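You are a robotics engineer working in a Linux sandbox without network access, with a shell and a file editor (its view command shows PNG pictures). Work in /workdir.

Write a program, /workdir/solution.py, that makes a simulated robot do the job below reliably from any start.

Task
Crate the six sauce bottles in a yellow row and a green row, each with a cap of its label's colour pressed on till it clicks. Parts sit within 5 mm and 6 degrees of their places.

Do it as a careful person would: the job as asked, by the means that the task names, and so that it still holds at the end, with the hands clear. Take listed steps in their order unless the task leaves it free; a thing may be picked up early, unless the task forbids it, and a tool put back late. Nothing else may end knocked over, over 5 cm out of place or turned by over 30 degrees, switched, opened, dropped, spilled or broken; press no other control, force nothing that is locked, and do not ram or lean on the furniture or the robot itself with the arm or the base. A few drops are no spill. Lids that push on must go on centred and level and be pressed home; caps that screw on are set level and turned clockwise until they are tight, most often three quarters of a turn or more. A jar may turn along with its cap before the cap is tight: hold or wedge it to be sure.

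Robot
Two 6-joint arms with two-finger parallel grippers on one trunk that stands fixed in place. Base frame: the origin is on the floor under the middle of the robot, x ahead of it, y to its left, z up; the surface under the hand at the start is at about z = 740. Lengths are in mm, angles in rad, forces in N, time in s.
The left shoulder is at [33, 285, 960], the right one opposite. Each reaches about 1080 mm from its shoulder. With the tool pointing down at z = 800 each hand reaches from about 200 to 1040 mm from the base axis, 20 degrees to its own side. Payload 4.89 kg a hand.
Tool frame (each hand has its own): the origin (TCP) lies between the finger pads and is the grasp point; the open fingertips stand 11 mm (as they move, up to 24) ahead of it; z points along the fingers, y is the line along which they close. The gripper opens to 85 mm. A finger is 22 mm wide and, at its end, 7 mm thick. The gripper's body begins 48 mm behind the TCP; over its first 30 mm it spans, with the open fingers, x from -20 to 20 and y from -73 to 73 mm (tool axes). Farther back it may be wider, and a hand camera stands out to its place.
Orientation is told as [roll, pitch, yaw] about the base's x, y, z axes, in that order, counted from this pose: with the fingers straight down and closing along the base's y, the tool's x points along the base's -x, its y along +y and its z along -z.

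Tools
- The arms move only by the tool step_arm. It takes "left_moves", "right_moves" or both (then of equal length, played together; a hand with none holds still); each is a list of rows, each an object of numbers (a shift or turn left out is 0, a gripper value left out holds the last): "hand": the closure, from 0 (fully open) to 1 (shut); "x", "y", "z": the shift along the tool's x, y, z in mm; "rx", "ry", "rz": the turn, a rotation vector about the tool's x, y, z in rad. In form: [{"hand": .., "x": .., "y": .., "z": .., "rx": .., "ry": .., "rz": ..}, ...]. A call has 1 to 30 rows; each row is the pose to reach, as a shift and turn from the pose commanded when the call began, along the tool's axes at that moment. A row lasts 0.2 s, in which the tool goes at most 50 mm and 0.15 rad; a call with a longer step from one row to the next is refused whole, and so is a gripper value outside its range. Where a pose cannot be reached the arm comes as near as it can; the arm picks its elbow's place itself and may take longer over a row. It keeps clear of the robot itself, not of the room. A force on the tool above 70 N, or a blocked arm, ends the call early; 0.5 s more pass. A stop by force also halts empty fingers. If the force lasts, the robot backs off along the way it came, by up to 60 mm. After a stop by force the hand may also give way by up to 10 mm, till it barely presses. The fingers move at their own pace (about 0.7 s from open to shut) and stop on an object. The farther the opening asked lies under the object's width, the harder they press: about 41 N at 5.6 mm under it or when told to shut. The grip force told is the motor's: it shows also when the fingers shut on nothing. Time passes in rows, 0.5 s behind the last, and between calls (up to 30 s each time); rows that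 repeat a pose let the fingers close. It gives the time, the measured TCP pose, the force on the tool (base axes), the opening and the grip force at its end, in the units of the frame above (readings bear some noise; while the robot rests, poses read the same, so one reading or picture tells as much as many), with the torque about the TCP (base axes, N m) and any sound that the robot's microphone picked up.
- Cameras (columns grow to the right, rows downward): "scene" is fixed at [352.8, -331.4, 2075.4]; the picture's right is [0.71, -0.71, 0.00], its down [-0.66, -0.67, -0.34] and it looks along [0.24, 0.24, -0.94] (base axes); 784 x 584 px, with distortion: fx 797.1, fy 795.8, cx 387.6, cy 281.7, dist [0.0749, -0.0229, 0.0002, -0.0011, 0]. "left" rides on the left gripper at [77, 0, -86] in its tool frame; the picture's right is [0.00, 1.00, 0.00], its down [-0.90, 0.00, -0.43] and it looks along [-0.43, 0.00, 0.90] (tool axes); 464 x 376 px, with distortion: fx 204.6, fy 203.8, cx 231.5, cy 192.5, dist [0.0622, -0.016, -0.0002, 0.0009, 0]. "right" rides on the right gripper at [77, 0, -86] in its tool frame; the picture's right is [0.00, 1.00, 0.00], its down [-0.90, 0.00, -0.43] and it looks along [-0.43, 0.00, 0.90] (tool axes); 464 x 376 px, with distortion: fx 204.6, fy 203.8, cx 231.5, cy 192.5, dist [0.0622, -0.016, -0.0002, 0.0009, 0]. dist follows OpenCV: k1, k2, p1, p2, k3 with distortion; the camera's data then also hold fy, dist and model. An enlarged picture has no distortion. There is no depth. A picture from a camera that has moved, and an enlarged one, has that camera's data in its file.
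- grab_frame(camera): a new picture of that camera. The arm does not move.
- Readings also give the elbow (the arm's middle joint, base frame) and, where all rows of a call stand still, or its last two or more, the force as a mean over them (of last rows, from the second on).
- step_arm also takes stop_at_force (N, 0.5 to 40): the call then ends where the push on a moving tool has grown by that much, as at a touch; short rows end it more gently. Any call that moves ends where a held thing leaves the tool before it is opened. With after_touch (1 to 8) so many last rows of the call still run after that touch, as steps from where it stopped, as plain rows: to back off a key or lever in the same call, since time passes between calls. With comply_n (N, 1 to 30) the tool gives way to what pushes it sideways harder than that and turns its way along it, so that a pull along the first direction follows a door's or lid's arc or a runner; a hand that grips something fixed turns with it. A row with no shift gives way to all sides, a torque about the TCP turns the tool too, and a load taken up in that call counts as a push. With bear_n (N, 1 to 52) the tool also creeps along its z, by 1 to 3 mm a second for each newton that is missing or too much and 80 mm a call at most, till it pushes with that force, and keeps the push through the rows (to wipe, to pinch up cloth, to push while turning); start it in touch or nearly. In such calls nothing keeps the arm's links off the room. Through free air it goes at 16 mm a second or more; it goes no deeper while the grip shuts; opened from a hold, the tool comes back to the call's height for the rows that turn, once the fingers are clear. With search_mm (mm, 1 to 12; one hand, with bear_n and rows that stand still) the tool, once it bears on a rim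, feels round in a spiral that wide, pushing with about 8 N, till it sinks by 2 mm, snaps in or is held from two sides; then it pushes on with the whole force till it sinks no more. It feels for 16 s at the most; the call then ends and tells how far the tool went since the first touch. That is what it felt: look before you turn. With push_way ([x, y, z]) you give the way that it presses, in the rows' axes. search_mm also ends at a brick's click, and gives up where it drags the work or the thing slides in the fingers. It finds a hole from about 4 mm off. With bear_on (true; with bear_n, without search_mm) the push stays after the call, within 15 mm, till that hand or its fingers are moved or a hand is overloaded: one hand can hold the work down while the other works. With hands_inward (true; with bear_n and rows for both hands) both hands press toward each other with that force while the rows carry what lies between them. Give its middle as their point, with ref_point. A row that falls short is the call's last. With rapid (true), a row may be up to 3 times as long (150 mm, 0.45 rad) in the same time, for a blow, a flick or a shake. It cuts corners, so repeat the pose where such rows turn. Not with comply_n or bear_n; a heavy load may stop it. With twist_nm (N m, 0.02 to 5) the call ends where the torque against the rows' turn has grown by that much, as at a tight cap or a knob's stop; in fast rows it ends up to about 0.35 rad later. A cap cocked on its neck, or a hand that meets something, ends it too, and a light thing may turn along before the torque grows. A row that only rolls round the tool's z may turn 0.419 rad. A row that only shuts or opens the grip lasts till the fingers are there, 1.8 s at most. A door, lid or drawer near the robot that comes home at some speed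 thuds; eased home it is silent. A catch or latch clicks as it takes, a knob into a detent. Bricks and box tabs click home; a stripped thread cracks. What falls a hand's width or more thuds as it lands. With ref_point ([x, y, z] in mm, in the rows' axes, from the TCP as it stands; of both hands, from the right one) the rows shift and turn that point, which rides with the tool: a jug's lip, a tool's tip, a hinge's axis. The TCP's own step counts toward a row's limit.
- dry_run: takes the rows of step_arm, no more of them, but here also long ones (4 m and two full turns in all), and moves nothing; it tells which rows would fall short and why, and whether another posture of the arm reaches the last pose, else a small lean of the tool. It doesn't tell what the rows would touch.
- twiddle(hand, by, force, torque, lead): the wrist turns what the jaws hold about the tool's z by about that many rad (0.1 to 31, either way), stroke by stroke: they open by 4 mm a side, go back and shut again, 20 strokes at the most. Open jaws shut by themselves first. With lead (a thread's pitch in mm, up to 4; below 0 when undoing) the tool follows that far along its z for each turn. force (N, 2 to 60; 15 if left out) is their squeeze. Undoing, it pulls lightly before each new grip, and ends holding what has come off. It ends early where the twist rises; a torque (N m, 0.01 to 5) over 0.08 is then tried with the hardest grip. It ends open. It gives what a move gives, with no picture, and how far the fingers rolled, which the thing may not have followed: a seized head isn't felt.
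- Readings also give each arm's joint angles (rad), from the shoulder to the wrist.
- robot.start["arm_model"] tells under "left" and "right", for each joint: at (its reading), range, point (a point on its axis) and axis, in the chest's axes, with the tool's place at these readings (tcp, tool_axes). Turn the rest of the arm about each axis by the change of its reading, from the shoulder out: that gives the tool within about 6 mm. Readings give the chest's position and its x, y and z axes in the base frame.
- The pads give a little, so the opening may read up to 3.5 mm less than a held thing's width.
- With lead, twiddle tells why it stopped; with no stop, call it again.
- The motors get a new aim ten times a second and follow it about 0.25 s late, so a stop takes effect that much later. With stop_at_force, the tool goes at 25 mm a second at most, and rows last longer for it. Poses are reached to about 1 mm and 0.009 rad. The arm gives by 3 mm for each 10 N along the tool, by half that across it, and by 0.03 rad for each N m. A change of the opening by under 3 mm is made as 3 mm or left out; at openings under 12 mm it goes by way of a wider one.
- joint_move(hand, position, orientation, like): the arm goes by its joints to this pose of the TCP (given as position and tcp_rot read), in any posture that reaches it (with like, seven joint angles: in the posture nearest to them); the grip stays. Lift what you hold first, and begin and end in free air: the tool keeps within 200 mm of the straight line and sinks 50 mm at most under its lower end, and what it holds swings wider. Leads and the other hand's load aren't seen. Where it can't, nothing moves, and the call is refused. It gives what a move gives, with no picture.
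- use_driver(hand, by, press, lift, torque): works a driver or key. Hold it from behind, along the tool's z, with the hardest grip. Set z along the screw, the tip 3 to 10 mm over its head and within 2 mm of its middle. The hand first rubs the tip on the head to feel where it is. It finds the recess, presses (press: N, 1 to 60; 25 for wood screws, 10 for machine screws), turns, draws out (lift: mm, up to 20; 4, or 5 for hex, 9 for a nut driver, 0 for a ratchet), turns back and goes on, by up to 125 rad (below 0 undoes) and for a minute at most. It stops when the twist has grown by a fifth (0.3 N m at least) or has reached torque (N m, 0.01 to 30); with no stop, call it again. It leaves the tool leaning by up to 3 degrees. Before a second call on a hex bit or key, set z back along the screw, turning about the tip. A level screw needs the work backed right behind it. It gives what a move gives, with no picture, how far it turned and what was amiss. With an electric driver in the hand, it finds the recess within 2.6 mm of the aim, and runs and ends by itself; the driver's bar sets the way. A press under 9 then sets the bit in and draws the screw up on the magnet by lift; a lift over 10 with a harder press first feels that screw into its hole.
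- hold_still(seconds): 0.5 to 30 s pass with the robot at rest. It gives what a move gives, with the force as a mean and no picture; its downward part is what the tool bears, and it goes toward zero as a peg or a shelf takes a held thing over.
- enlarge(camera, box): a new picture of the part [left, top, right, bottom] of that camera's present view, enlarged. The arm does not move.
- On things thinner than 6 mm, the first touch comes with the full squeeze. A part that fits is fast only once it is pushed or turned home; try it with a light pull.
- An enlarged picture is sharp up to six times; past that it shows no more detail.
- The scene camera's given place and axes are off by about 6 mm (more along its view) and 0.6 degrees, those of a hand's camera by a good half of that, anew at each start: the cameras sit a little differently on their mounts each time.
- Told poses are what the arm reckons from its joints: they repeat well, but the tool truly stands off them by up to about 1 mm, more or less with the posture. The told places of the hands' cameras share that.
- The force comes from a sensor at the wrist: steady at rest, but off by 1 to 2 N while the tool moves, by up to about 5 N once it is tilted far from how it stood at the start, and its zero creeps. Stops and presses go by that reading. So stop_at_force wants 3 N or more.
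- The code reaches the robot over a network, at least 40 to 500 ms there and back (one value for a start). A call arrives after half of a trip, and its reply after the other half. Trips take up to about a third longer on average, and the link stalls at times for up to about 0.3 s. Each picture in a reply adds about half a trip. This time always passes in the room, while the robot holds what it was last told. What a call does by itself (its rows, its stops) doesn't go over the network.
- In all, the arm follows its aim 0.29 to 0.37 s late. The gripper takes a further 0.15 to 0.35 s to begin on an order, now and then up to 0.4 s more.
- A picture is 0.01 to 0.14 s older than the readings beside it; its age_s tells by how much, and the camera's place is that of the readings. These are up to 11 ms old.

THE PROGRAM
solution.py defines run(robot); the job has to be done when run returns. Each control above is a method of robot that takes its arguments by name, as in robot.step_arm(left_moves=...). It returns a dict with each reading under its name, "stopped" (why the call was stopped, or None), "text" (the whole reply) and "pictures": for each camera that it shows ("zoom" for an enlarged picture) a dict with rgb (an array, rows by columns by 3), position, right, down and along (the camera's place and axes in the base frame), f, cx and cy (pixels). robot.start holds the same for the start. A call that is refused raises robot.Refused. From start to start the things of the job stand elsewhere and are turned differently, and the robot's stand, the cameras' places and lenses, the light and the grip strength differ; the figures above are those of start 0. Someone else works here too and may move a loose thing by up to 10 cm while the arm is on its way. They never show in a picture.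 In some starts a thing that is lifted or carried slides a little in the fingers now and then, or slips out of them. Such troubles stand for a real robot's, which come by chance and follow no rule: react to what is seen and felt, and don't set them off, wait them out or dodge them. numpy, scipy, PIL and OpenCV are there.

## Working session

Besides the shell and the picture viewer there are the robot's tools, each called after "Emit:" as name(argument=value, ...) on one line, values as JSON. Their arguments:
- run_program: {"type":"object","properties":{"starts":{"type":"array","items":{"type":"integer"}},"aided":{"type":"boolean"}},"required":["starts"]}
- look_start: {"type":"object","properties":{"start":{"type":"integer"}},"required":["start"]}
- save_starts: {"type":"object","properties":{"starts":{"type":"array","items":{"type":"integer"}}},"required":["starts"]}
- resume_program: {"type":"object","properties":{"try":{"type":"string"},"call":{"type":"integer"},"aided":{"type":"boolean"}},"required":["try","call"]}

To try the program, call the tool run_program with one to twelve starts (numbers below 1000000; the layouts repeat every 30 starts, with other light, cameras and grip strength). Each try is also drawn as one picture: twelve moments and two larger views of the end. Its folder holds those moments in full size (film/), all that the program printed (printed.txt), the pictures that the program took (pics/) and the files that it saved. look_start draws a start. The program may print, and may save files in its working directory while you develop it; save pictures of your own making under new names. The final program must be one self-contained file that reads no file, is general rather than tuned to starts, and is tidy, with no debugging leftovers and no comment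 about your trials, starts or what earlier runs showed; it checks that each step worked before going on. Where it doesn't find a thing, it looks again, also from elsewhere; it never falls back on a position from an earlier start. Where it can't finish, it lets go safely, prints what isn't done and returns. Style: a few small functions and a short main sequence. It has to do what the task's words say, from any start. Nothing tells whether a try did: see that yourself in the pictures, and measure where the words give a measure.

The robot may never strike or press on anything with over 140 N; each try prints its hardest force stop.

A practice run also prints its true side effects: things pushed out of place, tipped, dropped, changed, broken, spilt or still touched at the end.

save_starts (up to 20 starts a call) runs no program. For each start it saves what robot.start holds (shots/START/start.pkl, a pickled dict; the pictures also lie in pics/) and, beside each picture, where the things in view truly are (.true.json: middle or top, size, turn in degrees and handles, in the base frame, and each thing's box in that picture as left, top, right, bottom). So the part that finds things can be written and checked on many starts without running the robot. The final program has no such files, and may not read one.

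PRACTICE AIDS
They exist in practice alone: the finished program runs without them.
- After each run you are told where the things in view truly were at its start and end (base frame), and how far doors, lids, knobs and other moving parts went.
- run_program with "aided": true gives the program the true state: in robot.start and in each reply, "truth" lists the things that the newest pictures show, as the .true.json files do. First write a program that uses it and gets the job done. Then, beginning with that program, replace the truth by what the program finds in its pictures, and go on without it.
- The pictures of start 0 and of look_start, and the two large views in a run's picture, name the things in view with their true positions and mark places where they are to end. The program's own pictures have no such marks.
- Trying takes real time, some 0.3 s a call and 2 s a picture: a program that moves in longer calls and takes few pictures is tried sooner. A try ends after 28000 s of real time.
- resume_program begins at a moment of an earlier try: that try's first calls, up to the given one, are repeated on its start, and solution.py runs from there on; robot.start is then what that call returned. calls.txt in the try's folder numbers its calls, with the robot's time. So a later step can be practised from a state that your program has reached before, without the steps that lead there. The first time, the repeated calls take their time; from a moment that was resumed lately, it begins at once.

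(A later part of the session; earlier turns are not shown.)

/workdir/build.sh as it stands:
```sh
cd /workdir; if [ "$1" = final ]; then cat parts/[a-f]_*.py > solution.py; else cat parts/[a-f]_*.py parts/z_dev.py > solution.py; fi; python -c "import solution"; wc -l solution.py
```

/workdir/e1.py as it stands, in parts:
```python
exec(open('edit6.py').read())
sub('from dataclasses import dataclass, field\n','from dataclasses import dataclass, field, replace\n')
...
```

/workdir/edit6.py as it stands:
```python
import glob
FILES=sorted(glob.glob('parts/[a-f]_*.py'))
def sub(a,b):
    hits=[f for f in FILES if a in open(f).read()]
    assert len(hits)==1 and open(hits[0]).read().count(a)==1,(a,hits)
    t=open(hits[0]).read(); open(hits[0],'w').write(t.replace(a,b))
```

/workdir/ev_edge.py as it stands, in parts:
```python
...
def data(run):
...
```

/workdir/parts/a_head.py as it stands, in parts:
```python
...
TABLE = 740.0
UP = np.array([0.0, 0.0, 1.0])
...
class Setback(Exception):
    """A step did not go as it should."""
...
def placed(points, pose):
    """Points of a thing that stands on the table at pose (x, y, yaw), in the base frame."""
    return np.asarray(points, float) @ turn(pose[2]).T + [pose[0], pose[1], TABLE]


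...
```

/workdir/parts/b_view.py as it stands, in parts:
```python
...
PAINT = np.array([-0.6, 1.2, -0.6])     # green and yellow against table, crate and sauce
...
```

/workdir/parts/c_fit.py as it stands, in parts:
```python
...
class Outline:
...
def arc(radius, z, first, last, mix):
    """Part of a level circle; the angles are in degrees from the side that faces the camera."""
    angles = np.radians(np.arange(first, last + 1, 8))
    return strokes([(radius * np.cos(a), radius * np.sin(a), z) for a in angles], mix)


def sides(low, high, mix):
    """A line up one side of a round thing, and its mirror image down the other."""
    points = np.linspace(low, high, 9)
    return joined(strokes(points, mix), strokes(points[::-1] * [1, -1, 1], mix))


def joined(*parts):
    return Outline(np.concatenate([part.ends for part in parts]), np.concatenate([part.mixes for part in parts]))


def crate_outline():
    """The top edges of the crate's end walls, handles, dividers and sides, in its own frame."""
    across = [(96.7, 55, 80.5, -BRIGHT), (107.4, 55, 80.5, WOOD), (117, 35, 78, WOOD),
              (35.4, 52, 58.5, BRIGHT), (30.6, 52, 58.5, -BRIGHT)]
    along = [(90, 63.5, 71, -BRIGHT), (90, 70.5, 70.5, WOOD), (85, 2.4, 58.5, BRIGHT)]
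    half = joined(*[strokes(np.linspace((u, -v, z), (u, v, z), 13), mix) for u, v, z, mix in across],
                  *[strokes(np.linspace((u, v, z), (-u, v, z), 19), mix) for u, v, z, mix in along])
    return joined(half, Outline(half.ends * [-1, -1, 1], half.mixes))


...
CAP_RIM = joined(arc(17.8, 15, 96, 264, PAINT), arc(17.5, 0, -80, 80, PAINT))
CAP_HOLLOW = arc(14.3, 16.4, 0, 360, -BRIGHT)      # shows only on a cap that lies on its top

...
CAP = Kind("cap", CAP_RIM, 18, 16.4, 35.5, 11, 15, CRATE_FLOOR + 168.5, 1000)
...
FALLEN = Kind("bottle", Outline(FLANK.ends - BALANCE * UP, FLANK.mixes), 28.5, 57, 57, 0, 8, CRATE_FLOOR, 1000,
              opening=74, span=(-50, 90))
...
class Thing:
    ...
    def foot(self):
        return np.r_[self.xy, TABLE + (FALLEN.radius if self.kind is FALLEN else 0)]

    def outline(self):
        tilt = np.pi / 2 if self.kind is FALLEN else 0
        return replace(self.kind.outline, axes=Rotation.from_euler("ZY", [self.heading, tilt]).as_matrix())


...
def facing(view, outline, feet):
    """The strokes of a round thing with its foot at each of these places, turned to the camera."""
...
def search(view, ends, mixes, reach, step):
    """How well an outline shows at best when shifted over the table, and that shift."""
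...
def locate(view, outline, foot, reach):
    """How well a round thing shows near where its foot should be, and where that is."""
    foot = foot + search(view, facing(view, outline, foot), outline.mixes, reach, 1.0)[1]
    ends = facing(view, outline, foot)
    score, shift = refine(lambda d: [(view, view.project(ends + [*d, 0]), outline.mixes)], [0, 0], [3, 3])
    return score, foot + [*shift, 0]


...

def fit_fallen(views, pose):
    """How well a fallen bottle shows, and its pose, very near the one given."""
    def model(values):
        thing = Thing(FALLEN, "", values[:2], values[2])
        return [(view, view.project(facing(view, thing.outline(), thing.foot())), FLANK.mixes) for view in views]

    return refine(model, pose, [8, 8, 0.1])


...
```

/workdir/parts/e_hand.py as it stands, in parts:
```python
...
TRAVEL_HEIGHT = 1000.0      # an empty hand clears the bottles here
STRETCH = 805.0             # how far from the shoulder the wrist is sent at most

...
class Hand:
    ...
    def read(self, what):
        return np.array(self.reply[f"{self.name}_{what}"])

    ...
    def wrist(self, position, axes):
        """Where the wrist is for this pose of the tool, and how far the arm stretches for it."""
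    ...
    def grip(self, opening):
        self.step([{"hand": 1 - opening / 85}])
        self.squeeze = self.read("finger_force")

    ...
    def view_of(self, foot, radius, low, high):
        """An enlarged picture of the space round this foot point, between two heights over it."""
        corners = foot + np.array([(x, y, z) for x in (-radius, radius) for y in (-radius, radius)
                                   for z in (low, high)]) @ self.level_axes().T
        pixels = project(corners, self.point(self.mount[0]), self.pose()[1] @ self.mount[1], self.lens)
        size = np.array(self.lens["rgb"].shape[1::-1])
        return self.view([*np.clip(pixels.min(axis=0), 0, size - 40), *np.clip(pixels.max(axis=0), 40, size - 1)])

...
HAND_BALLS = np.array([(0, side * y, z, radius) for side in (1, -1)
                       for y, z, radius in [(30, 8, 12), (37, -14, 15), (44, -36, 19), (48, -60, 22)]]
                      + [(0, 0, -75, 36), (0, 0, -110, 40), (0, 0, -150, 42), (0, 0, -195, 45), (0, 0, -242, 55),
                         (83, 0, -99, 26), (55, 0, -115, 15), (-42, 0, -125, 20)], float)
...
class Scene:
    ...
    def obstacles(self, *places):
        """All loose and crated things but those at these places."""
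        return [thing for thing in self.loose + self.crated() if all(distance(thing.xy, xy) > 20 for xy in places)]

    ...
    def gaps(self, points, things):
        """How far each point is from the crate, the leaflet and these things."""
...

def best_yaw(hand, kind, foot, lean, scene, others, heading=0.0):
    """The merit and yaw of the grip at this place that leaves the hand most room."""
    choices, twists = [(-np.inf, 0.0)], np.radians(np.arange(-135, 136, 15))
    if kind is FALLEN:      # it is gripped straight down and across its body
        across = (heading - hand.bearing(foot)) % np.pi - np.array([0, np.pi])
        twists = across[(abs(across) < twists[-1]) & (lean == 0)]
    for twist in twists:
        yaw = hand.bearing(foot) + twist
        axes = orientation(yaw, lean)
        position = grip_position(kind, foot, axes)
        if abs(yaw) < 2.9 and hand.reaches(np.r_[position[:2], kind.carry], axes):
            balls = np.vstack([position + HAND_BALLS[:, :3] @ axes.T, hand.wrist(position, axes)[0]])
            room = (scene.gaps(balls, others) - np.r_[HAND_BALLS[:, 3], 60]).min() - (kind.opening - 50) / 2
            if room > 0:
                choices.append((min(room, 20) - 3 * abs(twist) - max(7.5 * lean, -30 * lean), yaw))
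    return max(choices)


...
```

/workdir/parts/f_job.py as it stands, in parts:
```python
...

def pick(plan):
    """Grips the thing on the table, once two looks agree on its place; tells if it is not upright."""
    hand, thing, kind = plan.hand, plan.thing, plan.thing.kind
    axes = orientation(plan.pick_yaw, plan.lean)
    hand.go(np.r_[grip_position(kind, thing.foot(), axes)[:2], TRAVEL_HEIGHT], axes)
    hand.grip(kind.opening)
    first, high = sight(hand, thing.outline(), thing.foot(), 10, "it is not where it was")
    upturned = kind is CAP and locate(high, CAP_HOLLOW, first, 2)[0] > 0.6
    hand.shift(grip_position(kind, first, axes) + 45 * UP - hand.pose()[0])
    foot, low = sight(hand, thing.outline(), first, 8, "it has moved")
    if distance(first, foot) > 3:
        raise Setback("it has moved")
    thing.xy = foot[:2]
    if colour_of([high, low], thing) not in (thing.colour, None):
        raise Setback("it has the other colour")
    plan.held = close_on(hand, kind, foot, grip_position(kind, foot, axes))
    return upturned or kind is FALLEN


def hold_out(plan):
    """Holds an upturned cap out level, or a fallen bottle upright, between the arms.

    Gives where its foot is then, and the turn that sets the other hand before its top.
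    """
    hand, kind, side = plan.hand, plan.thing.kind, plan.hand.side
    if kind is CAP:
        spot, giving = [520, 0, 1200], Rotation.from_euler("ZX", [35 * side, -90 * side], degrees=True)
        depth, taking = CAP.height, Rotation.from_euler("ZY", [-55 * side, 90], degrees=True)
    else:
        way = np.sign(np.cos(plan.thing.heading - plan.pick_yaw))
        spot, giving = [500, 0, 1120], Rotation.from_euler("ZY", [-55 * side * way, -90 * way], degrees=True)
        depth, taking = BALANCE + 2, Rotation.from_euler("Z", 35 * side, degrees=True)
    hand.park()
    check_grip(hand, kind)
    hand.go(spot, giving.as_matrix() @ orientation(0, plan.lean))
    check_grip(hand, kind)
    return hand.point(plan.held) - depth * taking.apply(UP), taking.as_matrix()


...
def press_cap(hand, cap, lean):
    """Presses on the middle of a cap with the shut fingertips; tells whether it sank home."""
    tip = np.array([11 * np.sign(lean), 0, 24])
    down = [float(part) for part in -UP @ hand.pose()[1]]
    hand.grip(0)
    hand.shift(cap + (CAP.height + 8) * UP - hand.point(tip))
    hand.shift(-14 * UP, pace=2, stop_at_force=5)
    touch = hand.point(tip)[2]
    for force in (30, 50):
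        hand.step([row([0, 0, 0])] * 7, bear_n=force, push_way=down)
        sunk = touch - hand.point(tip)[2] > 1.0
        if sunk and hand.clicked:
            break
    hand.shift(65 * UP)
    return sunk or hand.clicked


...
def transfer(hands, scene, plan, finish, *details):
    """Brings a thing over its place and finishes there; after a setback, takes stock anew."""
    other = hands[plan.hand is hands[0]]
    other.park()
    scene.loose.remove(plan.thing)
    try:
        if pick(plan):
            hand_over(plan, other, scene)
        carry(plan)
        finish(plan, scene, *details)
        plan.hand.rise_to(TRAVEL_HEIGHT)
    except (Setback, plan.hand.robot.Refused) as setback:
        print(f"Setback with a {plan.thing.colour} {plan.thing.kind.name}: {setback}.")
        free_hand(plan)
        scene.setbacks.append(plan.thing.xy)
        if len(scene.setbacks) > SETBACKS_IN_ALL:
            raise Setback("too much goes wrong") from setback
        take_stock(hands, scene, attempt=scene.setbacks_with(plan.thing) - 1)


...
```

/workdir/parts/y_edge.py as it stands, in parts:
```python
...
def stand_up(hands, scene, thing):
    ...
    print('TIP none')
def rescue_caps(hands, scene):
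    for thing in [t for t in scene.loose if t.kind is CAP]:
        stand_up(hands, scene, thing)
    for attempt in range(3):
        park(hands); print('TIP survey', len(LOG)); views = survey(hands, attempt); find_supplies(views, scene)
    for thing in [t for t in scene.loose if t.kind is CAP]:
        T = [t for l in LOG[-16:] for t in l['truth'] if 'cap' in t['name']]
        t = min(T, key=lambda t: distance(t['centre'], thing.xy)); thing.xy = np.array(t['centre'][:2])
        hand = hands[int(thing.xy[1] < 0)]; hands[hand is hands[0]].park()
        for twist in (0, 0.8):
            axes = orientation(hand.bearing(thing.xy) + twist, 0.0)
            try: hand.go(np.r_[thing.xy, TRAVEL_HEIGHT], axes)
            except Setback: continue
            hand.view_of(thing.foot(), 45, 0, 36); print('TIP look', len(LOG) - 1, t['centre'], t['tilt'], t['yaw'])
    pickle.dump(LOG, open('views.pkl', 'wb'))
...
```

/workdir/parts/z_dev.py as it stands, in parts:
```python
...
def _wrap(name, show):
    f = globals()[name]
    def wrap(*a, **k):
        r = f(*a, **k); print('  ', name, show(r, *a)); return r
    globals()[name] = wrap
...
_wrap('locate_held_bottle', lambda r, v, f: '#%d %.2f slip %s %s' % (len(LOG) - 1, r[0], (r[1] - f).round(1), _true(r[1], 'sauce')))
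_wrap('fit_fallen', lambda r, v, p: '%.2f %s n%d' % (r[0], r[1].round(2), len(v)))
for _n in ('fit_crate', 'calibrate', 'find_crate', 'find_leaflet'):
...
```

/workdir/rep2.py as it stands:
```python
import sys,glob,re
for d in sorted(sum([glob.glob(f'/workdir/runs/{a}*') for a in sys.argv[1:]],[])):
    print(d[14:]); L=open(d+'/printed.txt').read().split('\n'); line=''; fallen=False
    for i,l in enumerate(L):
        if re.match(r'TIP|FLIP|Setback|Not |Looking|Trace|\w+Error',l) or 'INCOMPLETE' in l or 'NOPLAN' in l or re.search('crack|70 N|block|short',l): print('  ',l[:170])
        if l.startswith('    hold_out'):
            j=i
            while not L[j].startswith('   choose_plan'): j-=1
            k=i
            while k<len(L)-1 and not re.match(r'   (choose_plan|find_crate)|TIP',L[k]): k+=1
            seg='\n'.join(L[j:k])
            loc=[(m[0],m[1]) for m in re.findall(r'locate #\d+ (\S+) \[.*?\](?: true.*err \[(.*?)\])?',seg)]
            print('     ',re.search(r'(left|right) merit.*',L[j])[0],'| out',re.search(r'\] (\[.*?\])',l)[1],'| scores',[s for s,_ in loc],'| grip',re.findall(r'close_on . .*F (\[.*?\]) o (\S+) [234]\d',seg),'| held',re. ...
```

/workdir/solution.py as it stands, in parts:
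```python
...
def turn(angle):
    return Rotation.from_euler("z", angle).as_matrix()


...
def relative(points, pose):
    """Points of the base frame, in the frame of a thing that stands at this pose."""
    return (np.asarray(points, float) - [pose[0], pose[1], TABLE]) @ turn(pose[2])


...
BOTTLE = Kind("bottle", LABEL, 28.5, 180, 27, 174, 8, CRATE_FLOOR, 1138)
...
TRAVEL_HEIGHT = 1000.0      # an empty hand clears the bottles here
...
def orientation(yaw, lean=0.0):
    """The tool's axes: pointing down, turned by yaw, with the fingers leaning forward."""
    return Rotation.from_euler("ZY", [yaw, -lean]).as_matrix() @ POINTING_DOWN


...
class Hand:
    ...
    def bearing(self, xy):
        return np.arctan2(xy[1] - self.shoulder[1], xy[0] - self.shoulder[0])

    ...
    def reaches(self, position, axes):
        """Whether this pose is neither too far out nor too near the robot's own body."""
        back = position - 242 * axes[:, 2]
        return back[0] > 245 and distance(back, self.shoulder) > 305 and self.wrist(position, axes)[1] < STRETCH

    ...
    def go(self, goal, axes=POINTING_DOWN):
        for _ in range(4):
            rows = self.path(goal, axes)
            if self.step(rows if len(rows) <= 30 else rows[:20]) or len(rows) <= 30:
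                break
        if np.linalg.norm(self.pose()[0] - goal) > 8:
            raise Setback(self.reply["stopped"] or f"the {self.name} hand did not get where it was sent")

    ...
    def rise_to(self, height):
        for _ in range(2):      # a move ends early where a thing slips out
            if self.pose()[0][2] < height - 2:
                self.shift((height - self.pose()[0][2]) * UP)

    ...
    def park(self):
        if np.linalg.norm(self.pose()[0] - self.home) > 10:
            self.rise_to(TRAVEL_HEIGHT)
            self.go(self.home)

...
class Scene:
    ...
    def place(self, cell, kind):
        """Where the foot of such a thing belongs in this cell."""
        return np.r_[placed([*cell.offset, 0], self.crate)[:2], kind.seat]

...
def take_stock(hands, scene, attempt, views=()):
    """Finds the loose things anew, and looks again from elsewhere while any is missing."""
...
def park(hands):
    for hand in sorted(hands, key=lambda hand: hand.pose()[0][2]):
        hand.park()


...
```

```bash
cd /workdir && cp -r parts parts_v6a && python - <<'EOF'
exec(open('edit6.py').read())
sub('''def crate_outline():''','''def on_its_side(outline, heading):
    return replace(outline, axes=Rotation.from_euler("ZY", [heading, np.pi / 2]).as_matrix())


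def crate_outline():''')
sub('''CAP_HOLLOW = arc(''','''CAP_FLANK = joined(Outline(CAP_RIM.ends - 8 * UP, CAP_RIM.mixes), sides((0, 17.8, -7), (0, 17.8, 7), PAINT))
CAP_HOLLOW = arc(''')
sub('''        tilt = np.pi / 2 if self.kind is FALLEN else 0
        return replace(self.kind.outline, axes=Rotation.from_euler("ZY", [self.heading, tilt]).as_matrix())
''','''        return on_its_side(FALLEN.outline, self.heading) if self.kind is FALLEN else self.kind.outline
''')
sub('''def fit_fallen(views, pose):''','''def locate_cap_on_edge(view, xy):
    """How well a cap that stands on its edge shows near this place, and its pose."""
    middle, trials = np.r_[xy, TABLE + CAP.radius], []
    for heading in np.radians(np.arange(0, 360, 10)):
        score, shift = search(view, facing(view, on_its_side(CAP_FLANK, heading), middle), CAP_FLANK.mixes, 16, 2)
        trials.append((score, *(middle + shift)[:2], heading))
    return max(trials)[0], np.array(max(trials)[1:])


def fit_fallen(views, pose):''')
sub('''def best_yaw(hand, kind, foot, lean, scene, others, heading=0.0):''','''def room_at(hand, position, axes, scene, others):
    """How far the hand is, in this pose, from the crate, the leaflet and these things."""
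    balls = np.vstack([position + HAND_BALLS[:, :3] @ axes.T, hand.wrist(position, axes)[0]])
    return (scene.gaps(balls, others) - np.r_[HAND_BALLS[:, 3], 60]).min()


def best_yaw(hand, kind, foot, lean, scene, others, heading=0.0):''')
sub('''            balls = np.vstack([position + HAND_BALLS[:, :3] @ axes.T, hand.wrist(position, axes)[0]])
            room = (scene.gaps(balls, others) - np.r_[HAND_BALLS[:, 3], 60]).min() - (kind.opening - 50) / 2
''','''            room = room_at(hand, position, axes, scene, others) - (kind.opening - 50) / 2
''')
sub('''def pick(plan):
''','''def tip_over(hand, cap, scene):
    """If the cap below the hand stands on its edge, the shut fingertips push it over."""
    view, axes = hand.view_of(cap.foot(), 42, 0, 36), hand.pose()[1]
    if locate(view, CAP.outline, cap.foot(), 10)[0] > 0.6:
        return
    score, pose = locate_cap_on_edge(view, cap.xy)
    pushes = [placed([(-27 * way, 0, 26), (10 * way, 0, 26)], pose) - FINGERTIP * axes[:, 2] for way in (1, -1)]
    rooms = [min(room_at(hand, end, axes, scene, scene.obstacles()) for end in push) for push in pushes]
    if score > 0.65 and max(rooms) > 0:
        first, last = pushes[np.argmax(rooms)]
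        hand.grip(0)
        hand.shift(first + 30 * UP - hand.pose()[0])
        if not hand.shift(-30 * UP, pace=15, stop_at_force=5):
            hand.shift(last - first, pace=15, stop_at_force=5)
        hand.shift(30 * UP)
        raise Setback("it stood on its edge")


def pick(plan, scene):
''')
sub('''    hand.grip(kind.opening)
    first, high''','''    if kind is CAP:
        tip_over(hand, thing, scene)
    hand.grip(kind.opening)
    first, high''')
sub('if pick(plan):','if pick(plan, scene):')
sub('tip = np.array([11 * np.sign(lean), 0, 24])','tip = np.array([11 * np.sign(lean), 0, FINGERTIP])')
sub('''STRETCH = 805.0 ''','''FINGERTIP = 24.0            # how far the shut fingers stand ahead of the TCP
STRETCH = 805.0 ''')
EOF
cat > ev_edge2.py <<'EOF'
__name__='x'
exec(open('ev_edge.py').read())
rng=np.random.default_rng(0)
for run in ['034_start5','034_start9','034_start22','034_start27']:
    V,S,caps,looks,P=data(run); print(run)
    for i,c,tilt,yaw in looks:
        xy=c[:2]+rng.uniform(-9,9,2); t0=time.time()
        flat=locate(V[i],CAP_RIM,np.r_[xy,TABLE],10)[0]
        s,p=locate_cap_on_edge(V[i],xy)
        print('     look',i,tilt,'flat %.2f edge %.2f'%(flat,s),(p-c)[:2].round(1),'dheading',round((np.degrees(p[2])-yaw)%180-90),'%.1fs'%(time.time()-t0))
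EOF
python ev_edge2.py
```

```text
034_start5
     look 78 90 flat 0.39 edge 0.95 [0.5 1.9] dheading 2 0.1s
     look 79 90 flat 0.40 edge 0.94 [-0.3  1.3] dheading 2 0.1s
     look 80 90 flat 0.37 edge 0.84 [-0.4 -0.6] dheading 7 0.1s
     look 81 90 flat 0.48 edge 0.99 [-0.1 -1.9] dheading -3 0.1s
     look 82 90 flat 0.40 edge 0.95 [ 0.8 -0.2] dheading -3 0.1s
     look 83 90 flat 0.43 edge 1.00 [-0.3 -1. ] dheading -3 0.1s
     look 84 0 flat 0.98 edge 0.60 [0.4 1.6] dheading 15 0.1s
     look 85 0 flat 0.94 edge 0.64 [0.1 0.2] dheading 55 0.1s
     look 86 180 flat 0.91 edge 0.75 [0.5 0.7] dheading -64 0.1s
     look 87 180 flat 0.99 edge 0.75 [0.4 0.6] dheading -44 0.1s
     look 88 90 flat 0.42 edge 0.99 [-0.5 -0.8] dheading -3 0.1s
     look 89 90 flat 0.44 edge 0.99 [-0.9  0.6] dheading -3 0.1s
034_start9
     look 76 90 flat 0.40 edge 1.00 [ 2.1 -0.1] dheading -3 0.1s
     look 77 90 flat 0.45 edge 1.00 [0.9 0.7] dheading -3 0.1s
     look 78 90 flat 0.44 edge 0.98 [1.3 0.7] dheading 1 0.1s
     look 79 90 flat 0.48 edge 1.00 [1.4 0. ] dheading 1 0.1s
     look 80 90 flat 0.43 edge 0.97 [-0.6 -0. ] dheading -5 0.1s
     look 81 90 flat 0.40 edge 0.98 [0.5 0.6] dheading -5 0.1s
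     look 82 0 flat 0.95 edge 0.56 [3.7 1. ] dheading 65 0.1s
     look 83 0 flat 0.99 edge 0.63 [-0.2 -0.6] dheading 85 0.1s
     look 84 0 flat 0.97 edge 0.63 [1.3 0.8] dheading 6 0.1s
     look 85 0 flat 0.92 edge 0.66 [-0.3 -0.9] dheading 56 0.1s
     look 86 90 flat 0.36 edge 0.97 [2. 1.] dheading -2 0.1s
     look 87 90 flat 0.46 edge 1.00 [1.1 0.2] dheading -2 0.1s
034_start22
     look 77 0 flat 0.97 edge 0.60 [0.5 2. ] dheading 10 0.1s
     look 78 0 flat 0.92 edge 0.62 [1.2 1.3] dheading 30 0.1s
     look 79 90 flat 0.42 edge 1.00 [0.8 0.1] dheading -2 0.1s
     look 80 90 flat 0.46 edge 1.00 [ 1.1 -0.3] dheading -2 0.1s
     look 81 90 flat 0.40 edge 0.97 [-0.9  1.3] dheading -4 0.1s
     look 82 90 flat 0.35 edge 1.00 [-0.8 -0.1] dheading -4 0.1s
     look 83 88 flat 0.39 edge 1.00 [0.3 0.6] dheading 6 0.1s
     look 84 88 flat 0.42 edge 0.95 [-1.4  1.4] dheading 6 0.1s
     look 85 90 flat 0.42 edge 1.00 [0.4 1.1] dheading 2 0.1s
     look 86 90 flat 0.28 edge 1.00 [ 0.6 -0. ] dheading 2 0.1s
     look 87 90 flat 0.45 edge 1.00 [-0.4  0.9] dheading 2 0.1s
     look 88 90 flat 0.43 edge 1.00 [ 0.3 -0.3] dheading 2 0.1s
034_start27
     look 77 90 flat 0.40 edge 0.95 [ 0.9 -1.8] dheading -2 0.1s
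     look 78 90 flat 0.40 edge 0.98 [-0.  -1.3] dheading -2 0.1s
     look 79 90 flat 0.44 edge 1.00 [ 0.2 -1.1] dheading -1 0.1s
     look 80 90 flat 0.44 edge 1.00 [ 0.1 -0.7] dheading -1 0.1s
     look 81 90 flat 0.36 edge 0.89 [ 0.6 -0. ] dheading -6 0.1s
     look 82 90 flat 0.41 edge 0.94 [ 0.5 -0.9] dheading 4 0.1s
     look 83 0 flat 0.99 edge 0.62 [0.5 0.2] dheading -19 0.1s
     look 84 0 flat 0.97 edge 0.64 [1.8 1.8] dheading 11 0.1s
     look 85 90 flat 0.42 edge 0.99 [1.1 0.1] dheading 1 0.1s
     look 86 90 flat 0.50 edge 1.00 [-0.3 -1.6] dheading 1 0.1s
     look 87 90 flat 0.32 edge 1.00 [-0.7 -1.5] dheading 1 0.1s
     look 88 90 flat 0.43 edge 0.99 [-1.3 -1.8] dheading 1 0.1s
```

```bash
cd /workdir && python - <<'EOF'
exec(open('edit6.py').read())
sub('if locate(view, CAP.outline, cap.foot(), 10)[0] > 0.6:','if locate(view, CAP.outline, cap.foot(), 16)[0] > 0.6:')
sub('if score > 0.65 and max(rooms) > 0:','if score > 0.77 and max(rooms) > 0:')
sub('''    if kind is CAP:
        tip_over(hand, thing, scene)
    hand.grip(kind.opening)
''','''    hand.grip(kind.opening)
    if kind is CAP:
        tip_over(hand, thing, scene)
''')
t=open('parts/y_edge.py').read()
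t=t[:t.index('def rescue_caps')]+'''_rescue_caps = rescue_caps
def rescue_caps(hands, scene):
    for thing in [t for t in scene.loose if t.kind is CAP][:5]:
        stand_up(hands, scene, thing)
    take_stock(hands, scene, 0)
    _rescue_caps(hands, scene)
'''
open('parts/y_edge2.py','w').write(t)
t=open('parts/z_dev.py').read()
t=t.replace("_wrap('fit_fallen'","_wrap('locate_cap_on_edge', lambda r, v, p: '%.2f %s' % (r[0], r[1].round(2)))\n_wrap('fit_fallen'")
open('parts/z_dev.py','w').write(t)
EOF
cat parts/[a-f]_*.py parts/y_edge2.py parts/z_dev.py > solution.py && python -c "import solution" && echo ok
```

```text
ok
```

Emit:
run_program(starts=[8,13,19], aided=true)

```text
start 8: the program ran to its end; ended at 857 s after 544 calls; force stops 0; side effects: none; picture: runs/035_start8/film.png
truly, at the start (base frame, mm): bottle crate middle [643.0, -19.0, 781.0], turned -87.0 degrees; yellow label sauce bottle middle [661.0, 322.0, 830.0], turned 22.0 degrees; yellow label sauce bottle middle [508.0, -401.0, 830.0], turned -90.0 degrees; yellow label sauce bottle middle [648.0, 199.0, 830.0], turned 172.0 degrees; green label sauce bottle middle [696.0, -219.0, 830.0], turned 93.0 degrees; green label sauce bottle middle [404.0, 170.0, 830.0], turned 113.0 degrees; green label sauce bottle middle [397.0, -211.0, 830.0], turned -98.0 degrees; yellow bottle cap middle [568.0, 193.0, 748.0], turned -47.0 degrees; yellow bottle cap middle [477.0, -44.0, 748.0], turned -77.0 degrees; yellow bottle cap middle [372.0, 79.0, 748.0], turned -45.0 degrees; green bottle cap middle [507.0, -170.0, 748.0], turned -179.0 degrees; green bottle cap middle [587.0, -270.0, 748.0], turned -24.0 degrees; green bottle cap middle [406.0, -114.0, 748.0], turned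 -144.0 degrees; leaflet middle [891.0, -78.0, 873.0], turned -99.0 degrees
truly, at the end (base frame, mm): bottle crate middle [643.0, -19.0, 781.0], turned -87.0 degrees; yellow label sauce bottle middle [609.0, -20.0, 838.0], turned -8.0 degrees; yellow label sauce bottle middle [613.0, -87.0, 838.0], turned -61.0 degrees; yellow label sauce bottle middle [605.0, 45.0, 838.0], turned 159.0 degrees; green label sauce bottle middle [678.0, -85.0, 838.0], turned 104.0 degrees; green label sauce bottle middle [674.0, -16.0, 838.0], turned 98.0 degrees; green label sauce bottle middle [671.0, 47.0, 838.0], turned -78.0 degrees; yellow bottle cap middle [609.0, -20.0, 923.0], turned 39.0 degrees; yellow bottle cap middle [613.0, -87.0, 923.0], turned -8.0 degrees; yellow bottle cap middle [605.0, 45.0, 923.0], turned -32.0 degrees; green bottle cap middle [671.0, 47.0, 923.0], turned -135.0 degrees; green bottle cap middle [678.0, -85.0, 923.0], turned 11.0 degrees; green bottle cap middle [674.0, -16.0, 923.0], turned 22.0 degrees

start 13: the program ran to its end; ended at 948 s after 551 calls; force stops 0; side effects: none; picture: runs/035_start13/film.png
truly, at the start (base frame, mm): bottle crate middle [695.0, 35.0, 781.0], turned 2.0 degrees; yellow label sauce bottle middle [752.0, 166.0, 830.0], turned 127.0 degrees; yellow label sauce bottle middle [772.0, -307.0, 830.0], turned 91.0 degrees; yellow label sauce bottle middle [576.0, 221.0, 830.0], turned -124.0 degrees; green label sauce bottle middle [479.0, -106.0, 830.0], turned 63.0 degrees; green label sauce bottle middle [722.0, 436.0, 830.0], turned 139.0 degrees; green label sauce bottle middle [604.0, -118.0, 830.0], turned -42.0 degrees; yellow bottle cap middle [667.0, 216.0, 748.0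], turned -173.0 degrees; yellow bottle cap middle [743.0, 278.0, 748.0], turned -10.0 degrees; yellow bottle cap middle [496.0, -3.0, 748.0], turned -10.0 degrees; green bottle cap middle [516.0, 420.0, 748.0], turned 121.0 degrees; green bottle cap middle [758.0, -97.0, 748.0], turned -40.0 degrees; green bottle cap middle [644.0, -253.0, 748.0], turned 47.0 degrees
truly, at the end (base frame, mm): bottle crate middle [695.0, 35.0, 781.0], turned 2.0 degrees; yellow label sauce bottle middle [695.0, 69.0, 838.0], turned 103.0 degrees; yellow label sauce bottle middle [627.0, 66.0, 838.0], turned 122.0 degrees; yellow label sauce bottle middle [761.0, 72.0, 838.0], turned -159.0 degrees; green label sauce bottle middle [631.0, -1.0, 838.0], turned 62.0 degrees; green label sauce bottle middle [764.0, 5.0, 838.0], turned 107.0 degrees; green label sauce bottle middle [697.0, 2.0, 838.0], turned -37.0 degrees; yellow bottle cap middle [695.0, 69.0, 923.0], turned 161.0 degrees; yellow bottle cap middle [761.0, 72.0, 923.0], turned -93.0 degrees; yellow bottle cap middle [627.0, 66.0, 923.0], turned -12.0 degrees; green bottle cap middle [764.0, 5.0, 923.0], turned 70.0 degrees; green bottle cap middle [631.0, -1.0, 923.0], turned 57.0 degrees; green bottle cap middle [697.0, 2.0, 923.0], turned 69.0 degrees

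start 19: the program ran to its end; ended at 979 s after 599 calls; force stops 0; side effects: none; picture: runs/035_start19/film.png
truly, at the start (base frame, mm): bottle crate middle [636.0, 31.0, 781.0], turned -89.0 degrees; yellow label sauce bottle middle [642.0, 299.0, 830.0], turned 171.0 degrees; yellow label sauce bottle middle [587.0, -255.0, 830.0], turned -16.0 degrees; yellow label sauce bottle middle [798.0, 195.0, 830.0], turned 93.0 degrees; green label sauce bottle middle [564.0, -154.0, 830.0], turned -109.0 degrees; green label sauce bottle middle [855.0, 405.0, 830.0], turned -171.0 degrees; green label sauce bottle middle [702.0, -176.0, 830.0], turned -40.0 degrees; yellow bottle cap middle [380.0, 106.0, 748.0], turned -13.0 degrees; yellow bottle cap middle [439.0, 207.0, 748.0], turned 77.0 degrees; yellow bottle cap middle [456.0, -137.0, 748.0], turned -81.0 degrees; green bottle cap middle [720.0, 329.0, 748.0], turned 18.0 degrees; green bottle cap middle [430.0, 287.0, 748.0], turned -74.0 degrees; green bottle cap middle [522.0, -11.0, 748.0], turned 115.0 degrees; leaflet middle [961.0, 138.0, 873.0], turned -90.0 degrees
truly, at the end (base frame, mm): bottle crate middle [636.0, 31.0, 781.0], turned -89.0 degrees; yellow label sauce bottle middle [605.0, 32.0, 838.0], turned 132.0 degrees; yellow label sauce bottle middle [605.0, -36.0, 838.0], turned -7.0 degrees; yellow label sauce bottle middle [601.0, 98.0, 838.0], turned 64.0 degrees; green label sauce bottle middle [667.0, 97.0, 838.0], turned -81.0 degrees; green label sauce bottle middle [671.0, -34.0, 838.0], turned 154.0 degrees; green label sauce bottle middle [670.0, 31.0, 838.0], turned -9.0 degrees; yellow bottle cap middle [605.0, 32.0, 923.0], turned 115.0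 degrees; yellow bottle cap middle [601.0, 98.0, 923.0], turned 61.0 degrees; yellow bottle cap middle [605.0, -36.0, 923.0], turned 160.0 degrees; green bottle cap middle [671.0, -34.0, 923.0], turned 47.0 degrees; green bottle cap middle [670.0, 31.0, 923.0], turned 16.0 degrees; green bottle cap middle [667.0, 97.0, 923.0], turned -133.0 degrees
```

```bash
cd /workdir && python rep2.py 035 | cut -c1-200; grep -h "tip_over\|locate_cap_on_edge" runs/035_*/printed.txt | cut -c1-170 | head -40
```

```text
035_start13
   TIP none
   TIP edge yellow [400. 383. 740.] 0.71
   TIP edge green [ 457. -279.  740.] -0.72
   TIP edge green [ 443. -361.  740.] 0.08
   TIP edge green [635. 296. 740.] 0.13
   Setback with a green cap: it stood on its edge.
      left merit 43 lean 0.00 yaws -0.19 -0.53 | out [-1.571  0.002  0.606] | scores ['0.97', '0.95', '0.91', '0.92', '0.97', '0.97'] | grip [('[-0.2 -0.3  0.8]', '35.1'), ('[ 0.2  0.5 -1.1]', '35.1')
      right merit 43 lean 0.00 yaws 0.43 0.58 | out [ 1.576  0.002 -0.618] | scores ['0.98', '0.96', '0.97', '0.98', '0.87', '0.88'] | grip [('[-0.4  0.  -0.1]', '34.7'), ('[ 1.4  2.8 -1. ]', '35.1')]
   Setback with a green cap: it stood on its edge.
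   Setback with a green cap: it stood on its edge.
      right merit 43 lean 0.00 yaws 0.36 0.63 | out [ 1.576  0.002 -0.612] | scores ['0.98', '0.94', '0.98', '0.98', '0.92', '0.86'] | grip [('[0.2 0.3 0.8]', '35.5'), ('[ 2.4  1.8 -0.9]', '35.5')] | 
   Setback with a yellow cap: it stood on its edge.
      left merit 42 lean 0.00 yaws -0.05 -0.72 | out [-1.571  0.     0.616] | scores ['0.94', '0.91', '0.90', '0.93', '0.93', '0.94'] | grip [('[ 0.6 -0.8  1. ]', '35.1'), ('[-1.1 -1.1 -0.5]', '35.1')
035_start19
   TIP edge yellow [ 419. -374.  740.] 1.46
   TIP edge green [ 428. -230.  740.] -1.17
   TIP edge green [441. 350. 740.] 0.54
   TIP edge green [561. 390. 740.] 0.75
   TIP edge yellow [555. 258. 740.] -2.11
   Setback with a green cap: it stood on its edge.
      left merit 43 lean 0.00 yaws -0.04 -0.90 | out [-1.575  0.002  0.609] | scores ['0.98', '0.97', '0.97', '0.92', '0.92', '0.92'] | grip [('[ 0.2 -0.7  0.3]', '35.6'), ('[-1.6 -4.2 -2. ]', '35.6')
   Setback with a green cap: it stood on its edge.
   Setback with a green cap: it stood on its edge.
      right merit 42 lean 0.00 yaws 0.41 0.97 | out [ 1.572 -0.004 -0.611] | scores ['0.98', '0.97', '0.98', '0.97', '0.89', '0.93'] | grip [('[0.3 0.2 0.7]', '34.6'), ('[ 2.5 -5.6  0. ]', '35.3')] | 
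   Setback with a yellow cap: it stood on its edge.
   Setback with a yellow cap: it stood on its edge.
      right merit 41 lean 0.00 yaws 0.21 0.88 | out [ 1.571 -0.002 -0.604] | scores ['0.97', '0.95', '0.99', '0.88', '0.99', '0.95'] | grip [('[0.  0.4 1.2]', '34.9'), ('[ 0.8 -4.6  0. ]', '35.3')] | 
      left merit 38 lean 0.00 yaws -0.35 -0.62 | out [-1.57   0.002  0.614] | scores ['0.95', '0.94', '0.94', '0.86', '0.94', '0.90'] | grip [('[ 0.7 -0.6 -0.2]', '34.6'), ('[-1.  -2.5 -1.5]', '35.3')
035_start8
   TIP edge green [ 627. -358.  740.] 0.06
   TIP edge yellow [409. 280. 740.] 1.12
   TIP edge green [390. -15. 740.] 2.33
   TIP edge yellow [ 693. -391.  740.] -0.43
   TIP edge green [500. -77. 740.] 1.95
   Setback with a green cap: it stood on its edge.
   Setback with a green cap: it stood on its edge.
      left merit 39 lean 0.00 yaws -0.91 -0.81 | out [-1.567 -0.004  0.616] | scores ['0.92', '0.90', '0.77', '0.93', '0.97', '0.98'] | grip [('[-1.  -0.9  0.5]', '34.8'), ('[-0.9 -0.9  2.2]', '35.2')
   Setback with a yellow cap: it stood on its edge.
   Setback with a yellow cap: it stood on its edge.
      right merit 42 lean 0.00 yaws 0.03 0.81 | out [ 1.574 -0.004 -0.607] | scores ['0.97', '0.95', '0.94', '0.97', '0.97', '0.93'] | grip [('[-0.3 -0.4 -0.1]', '35.5'), ('[-2.3  1.9  0.2]', '35.5')]
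   locate_cap_on_edge 1.00 [ 437.   -352.      3.14]
    tip_over r 326.1 [ 435.7 -355.8 1000. ] [0.003 0.002 0.171] F [ 0.5  0.1 -0.4] o 0.0 23.0   
    tip_over r 328.3 [ 409.9 -352.   819.6] [0.003 0.002 0.171] F [ 0.1  0.  -0.3] o 0.0 23.5   
    tip_over r 330.3 [ 409.8 -352.3  790.1] [0.003 0.002 0.171] F [-0.2  0.  -0.3] o 0.0 22.9   
    tip_over r 332.6 [ 447.  -352.2  789.8] [0.003 0.002 0.171] F [-0.2 -0.4 -0.4] o 0.0 23.2   
    tip_over r 333.8 [ 447.1 -352.2  820.1] [0.003 0.002 0.171] F [-0.1  0.  -0.6] o 0.0 23.0   
   locate_cap_on_edge 1.00 [ 455.   -272.      2.44]
    tip_over r 511.7 [ 456.8 -275.9  999.8] [0.    0.005 0.347] F [-0.1 -0.3  0.2] o 0.0 21.9   
    tip_over r 513.9 [ 476.2 -289.4  819.7] [-0.002  0.     0.345] F [ 0.2 -0.4 -0.1] o 0.0 21.7   
    tip_over r 515.9 [ 476.5 -289.7  789.6] [-0.002  0.     0.345] F [ 0.  -0.1  0.2] o 0.0 22.1   
    tip_over r 518.2 [ 448.1 -266.   790.1] [-0.002 -0.002  0.345] F [ 0.3 -0.7 -0.4] o 0.0 22.0   
    tip_over r 519.4 [ 448.  -265.9  820. ] [-0.002 -0.002  0.345] F [ 0.2 -0.2 -0.4] o 0.0 21.9   
   locate_cap_on_edge 0.99 [ 437.   -260.      2.44]
    tip_over r 551.9 [ 438.9 -263.6  999.8] [0.    0.004 0.391] F [-0.2 -0.5  0. ] o 0.0 23.3   
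    tip_over r 554.0 [ 458.6 -277.4  820.2] [0.    0.004 0.391] F [-0.4 -0.2 -0.1] o 0.0 24.0   
    tip_over r 556.1 [ 459.  -277.3  790.2] [0.    0.004 0.391] F [-0.2 -0.5  0.3] o 0.0 23.0   
    tip_over r 558.4 [ 430.3 -253.9  790. ] [-0.001  0.004  0.391] F [ 0.5 -0.6 -0.1] o 0.0 23.7   
    tip_over r 559.6 [ 430.3 -254.   820.3] [-0.001  0.004  0.391] F [ 0.6 -0.2 -1. ] o 0.0 23.2   
   locate_cap_on_edge 1.00 [391.   384.     3.84]
    tip_over l 766.7 [ 392.7  390.1 1000. ] [ 0.     0.    -0.089] F [ 0.2 -0.4  0.5] o 0.0 23.4   
    tip_over l 768.9 [370.3 366.6 820.8] [ 0.     0.    -0.091] F [ 0.2 -0.7  0.4] o 0.0 22.8   
    tip_over l 771.0 [370.7 366.6 790.6] [ 0.     0.    -0.091] F [-0.1 -0.9  0.9] o 0.0 23.1   
    tip_over l 773.2 [398.9 390.2 790.3] [-0.002  0.    -0.089] F [-0.7 -0.6  0.3] o 0.0 23.3   
    tip_over l 774.4 [398.7 390.3 820.2] [ 0.     0.    -0.089] F [ 0.2 -0.6  0.1] o 0.0 23.0   
   locate_cap_on_edge 1.00 [561.   384.     3.84]
    tip_over l 351.1 [ 563.2  391.8 1000.2] [ 0.002  0.    -0.056] F [ 0.2 -1.2  0.3] o 0.0 28.6   
    tip_over l 353.2 [540.9 366.6 819.8] [ 0.002  0.    -0.056] F [-0.3 -0.6 -0.2] o 0.0 28.1   
    tip_over l 355.1 [540.5 366.5 789.8] [ 0.002  0.    -0.056] F [ 0.3 -0.6  0.3] o 0.0 29.0   
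    tip_over l 357.3 [568.3 390.3 789.7] [ 0.002  0.    -0.056] F [ 0.2 -0.8 -0.9] o 0.0 28.7   
    tip_over l 358.4 [568.8 390.7 820. ] [ 0.002  0.    -0.056] F [ 0.4 -0.9 -0.3] o 0.0 28.4   
   locate_cap_on_edge 1.00 [437.   344.     3.67]
    tip_over l 458.8 [439.1 352.4 999.9] [-0.002 -0.002 -0.175] F [ 0.2 -0.5  0.3] o 0.0 26.9   
    tip_over l 460.9 [459.4 357.4 819.8] [-0.002  0.    -0.175] F [ 0.9 -0.7 -0.5] o 0.0 27.1   
    tip_over l 462.8 [460.3 358.1 790.3] [-0.002 -0.002 -0.175] F [ 0.3 -1.1 -0.4] o 0.0 27.4   
    tip_over l 465.0 [428.2 339.4 790.1] [ 0.    -0.002 -0.176] F [ 0.9 -0.5 -0.2] o 0.0 26.8   
    tip_over l 466.1 [428.1 339.4 819.8] [-0.002 -0.002 -0.175] F [-0.1 -1.  -0.4] o 0.0 26.6   
   locate_cap_on_edge 1.00 [ 431.   -222.      5.06]
    tip_over r 532.7 [ 433.7 -228.4  999.3] [-0.004  0.     0.473] F [0.4 0.4 0.4] o 0.0 26.4   
    tip_over r 534.8 [ 420.7 -196.1  820.6] [-0.005  0.     0.475] F [0.2 0.5 0.5] o 0.0 26.6   
    tip_over r 536.7 [ 421.5 -196.2  790.6] [-0.004  0.     0.473] F [ 0.5 -0.2  0.7] o 0.0 26.3   
```

```bash
cd /workdir && cat > parts/y_crate.py <<'EOF'


# ======== development: shove the crate without telling the program
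RNG = np.random.default_rng()
def shove(hands, scene):
    park(hands)
    empty = [c for c in scene.cells if not c.holds]
    options = []
    for cell in empty:
        at = scene.place(cell, BOTTLE); hand = hands[int(at[1] < 0)]
        for a in RNG.uniform(-np.pi, np.pi, 30):
            d = turn(a)[:, 0]
            moved = Scene(scene.crate + np.r_[75 * d[:2], 0], None)
            loose = np.array([t.foot() for t in scene.loose])
            corners = placed([(u * 117, v * 70, 0) for u in (-1, 0, 1) for v in (-1, 1)], moved.crate)
            u, v, _ = relative(corners, scene.leaflet if scene.leaflet is not None else [2000, 0, 0]).T
            if (moved.gaps(loose, []) - [t.kind.radius for t in scene.loose]).min() < 25 or u.max() > -25: continue
            for yaw in hand.bearing(at) + np.radians(np.arange(-90, 91, 15)):
                axes = orientation(yaw)
                pts = [np.r_[(at + s * d)[:2], 805] for s in (0, 25)]
                far = Scene(np.array([3000, 0, 0.]), scene.leaflet)
                r = min([room_at(hand, p, axes, far, scene.obstacles()) for p in pts] + [room_at(hand, pts[0] + 85 * d, axes, far, scene.loose)])
                if hand.reaches(pts[0] + 195 * UP, axes): options.append((r, RNG.random(), hand, at, d, axes))
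    if not options or max(o[0] for o in options) < 2: return print('TIP no shove', len(options))
    r, _, hand, at, d, axes = max(options, key=lambda o: (min(o[0], 8), o[1]))
    hand.go(np.r_[at[:2], TRAVEL_HEIGHT], axes); hand.grip(0)
    hand.shift(-150 * UP); hand.shift(-45 * UP, stop_at_force=6); hand.shift(80 * d, pace=10); hand.shift(-10 * d); hand.rise_to(TRAVEL_HEIGHT)
    print('TIP shoved', d.round(2), 'with', sum(len(c.holds) for c in scene.cells), 'in')
_transfer, WHEN = transfer, [1, 3]
def transfer(hands, scene, *a):
    if WHEN and sum(len(c.holds) for c in scene.cells) >= WHEN[0]:
        WHEN.pop(0); shove(hands, scene)
    _transfer(hands, scene, *a)
EOF
cat parts/[a-f]_*.py parts/y_crate.py parts/z_dev.py > solution.py && python -c "import solution" && echo ok
```

```text
ok
```

Emit:
run_program(starts=[11,19,27], aided=true)

```text
start 11: the program ran to its end; ended at 591 s after 383 calls; force stops 0; side effects: none; picture: runs/036_start11/film.png
truly, at the start (base frame, mm): bottle crate middle [752.0, 9.0, 781.0], turned 12.0 degrees; yellow label sauce bottle middle [570.0, 414.0, 830.0], turned 51.0 degrees; yellow label sauce bottle middle [730.0, -139.0, 830.0], turned -174.0 degrees; yellow label sauce bottle middle [615.0, 302.0, 830.0], turned -171.0 degrees; green label sauce bottle middle [552.0, 24.0, 830.0], turned -88.0 degrees; green label sauce bottle middle [469.0, 296.0, 830.0], turned 19.0 degrees; green label sauce bottle middle [547.0, -88.0, 830.0], turned -42.0 degrees; yellow bottle cap middle [701.0, 399.0, 748.0], turned 140.0 degrees; yellow bottle cap middle [782.0, 198.0, 748.0], turned 72.0 degrees; yellow bottle cap middle [865.0, -166.0, 748.0], turned -4.0 degrees; green bottle cap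 middle [798.0, 305.0, 748.0], turned -111.0 degrees; green bottle cap middle [714.0, 199.0, 748.0], turned -140.0 degrees; green bottle cap middle [566.0, 149.0, 748.0], turned 21.0 degrees
truly, at the end (base frame, mm): bottle crate middle [727.0, 39.0, 781.0], turned 25.0 degrees; yellow label sauce bottle middle [772.0, 98.0, 838.0], turned 24.0 degrees; yellow label sauce bottle middle [653.0, 40.0, 838.0], turned -129.0 degrees; yellow label sauce bottle middle [712.0, 69.0, 838.0], turned -172.0 degrees; green label sauce bottle middle [682.0, -21.0, 838.0], turned -86.0 degrees; green label sauce bottle middle [800.0, 35.0, 838.0], turned 17.0 degrees; green label sauce bottle middle [741.0, 7.0, 838.0], turned -36.0 degrees; yellow bottle cap middle [772.0, 98.0, 923.0], turned 117.0 degrees; yellow bottle cap middle [653.0, 40.0, 923.0], turned 101.0 degrees; yellow bottle cap middle [712.0, 69.0, 923.0], turned 46.0 degrees; green bottle cap middle [741.0, 7.0, 923.0], turned -163.0 degrees; green bottle cap middle [682.0, -21.0, 923.0], turned -141.0 degrees; green bottle cap middle [800.0, 35.0, 923.0], turned 37.0 degrees

start 19: the program ran to its end; ended at 563 s after 354 calls; force stops 0; side effects: none; picture: runs/036_start19/film.png
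truly, at the start (base frame, mm): bottle crate middle [636.0, 31.0, 781.0], turned -89.0 degrees; yellow label sauce bottle middle [642.0, 299.0, 830.0], turned 171.0 degrees; yellow label sauce bottle middle [587.0, -255.0, 830.0], turned -16.0 degrees; yellow label sauce bottle middle [798.0, 195.0, 830.0], turned 93.0 degrees; green label sauce bottle middle [564.0, -154.0, 830.0], turned -109.0 degrees; green label sauce bottle middle [855.0, 405.0, 830.0], turned -171.0 degrees; green label sauce bottle middle [702.0, -176.0, 830.0], turned -40.0 degrees; yellow bottle cap middle [380.0, 106.0, 748.0], turned -13.0 degrees; yellow bottle cap middle [439.0, 207.0, 748.0], turned 77.0 degrees; yellow bottle cap middle [456.0, -137.0, 748.0], turned -81.0 degrees; green bottle cap middle [720.0, 329.0, 748.0], turned 18.0 degrees; green bottle cap middle [430.0, 287.0, 748.0], turned -74.0 degrees; green bottle cap middle [522.0, -11.0, 748.0], turned 115.0 degrees; leaflet middle [961.0, 138.0, 873.0], turned -90.0 degrees
truly, at the end (base frame, mm): bottle crate middle [679.0, 14.0, 781.0], turned -104.0 degrees; yellow label sauce bottle middle [631.0, -41.0, 838.0], turned 149.0 degrees; yellow label sauce bottle middle [647.0, 21.0, 838.0], turned 3.0 degrees; yellow label sauce bottle middle [661.0, 88.0, 838.0], turned 51.0 degrees; green label sauce bottle middle [725.0, 69.0, 838.0], turned -84.0 degrees; green label sauce bottle middle [695.0, -56.0, 838.0], turned 139.0 degrees; green label sauce bottle middle [711.0, 6.0, 838.0], turned -12.0 degrees; yellow bottle cap middle [661.0, 88.0, 923.0], turned -27.0 degrees; yellow bottle cap middle [647.0, 21.0, 923.0], turned 42.0 degrees; yellow bottle cap middle [631.0, -41.0, 923.0], turned -83.0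 degrees; green bottle cap middle [725.0, 69.0, 923.0], turned 74.0 degrees; green bottle cap middle [695.0, -56.0, 923.0], turned -117.0 degrees; green bottle cap middle [711.0, 6.0, 923.0], turned 122.0 degrees

start 27: the program ran to its end; ended at 574 s after 353 calls; force stops 0; side effects: none; picture: runs/036_start27/film.png
truly, at the start (base frame, mm): bottle crate middle [653.0, 56.0, 781.0], turned 156.0 degrees; yellow label sauce bottle middle [382.0, 214.0, 830.0], turned 43.0 degrees; yellow label sauce bottle middle [762.0, -304.0, 830.0], turned 148.0 degrees; yellow label sauce bottle middle [585.0, 276.0, 830.0], turned -41.0 degrees; green label sauce bottle middle [533.0, -177.0, 830.0], turned -76.0 degrees; green label sauce bottle middle [438.0, 333.0, 830.0], turned -172.0 degrees; green label sauce bottle middle [387.0, -121.0, 830.0], turned -137.0 degrees; yellow bottle cap middle [632.0, 420.0, 748.0], turned -44.0 degrees; yellow bottle cap middle [395.0, 72.0, 748.0], turned -100.0 degrees; yellow bottle cap middle [651.0, -129.0, 748.0], turned -66.0 degrees; green bottle cap middle [479.0, -44.0, 748.0], turned -12.0 degrees; green bottle cap middle [478.0, -286.0, 748.0], turned 81.0 degrees; green bottle cap middle [759.0, -104.0, 748.0], turned 139.0 degrees; leaflet middle [908.0, -19.0, 873.0], turned -88.0 degrees
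truly, at the end (base frame, mm): bottle crate middle [602.0, 91.0, 781.0], turned 155.0 degrees; yellow label sauce bottle middle [527.0, 91.0, 838.0], turned 12.0 degrees; yellow label sauce bottle middle [648.0, 33.0, 838.0], turned 176.0 degrees; yellow label sauce bottle middle [589.0, 62.0, 838.0], turned -90.0 degrees; green label sauce bottle middle [616.0, 121.0, 838.0], turned -88.0 degrees; green label sauce bottle middle [675.0, 93.0, 838.0], turned 172.0 degrees; green label sauce bottle middle [557.0, 148.0, 838.0], turned -175.0 degrees; yellow bottle cap middle [648.0, 33.0, 923.0], turned -108.0 degrees; yellow bottle cap middle [527.0, 91.0, 923.0], turned -119.0 degrees; yellow bottle cap middle [589.0, 62.0, 923.0], turned -64.0 degrees; green bottle cap middle [616.0, 121.0, 923.0], turned 7.0 degrees; green bottle cap middle [675.0, 93.0, 923.0], turned 73.0 degrees; green bottle cap middle [557.0, 148.0, 923.0], turned 134.0 degrees
```

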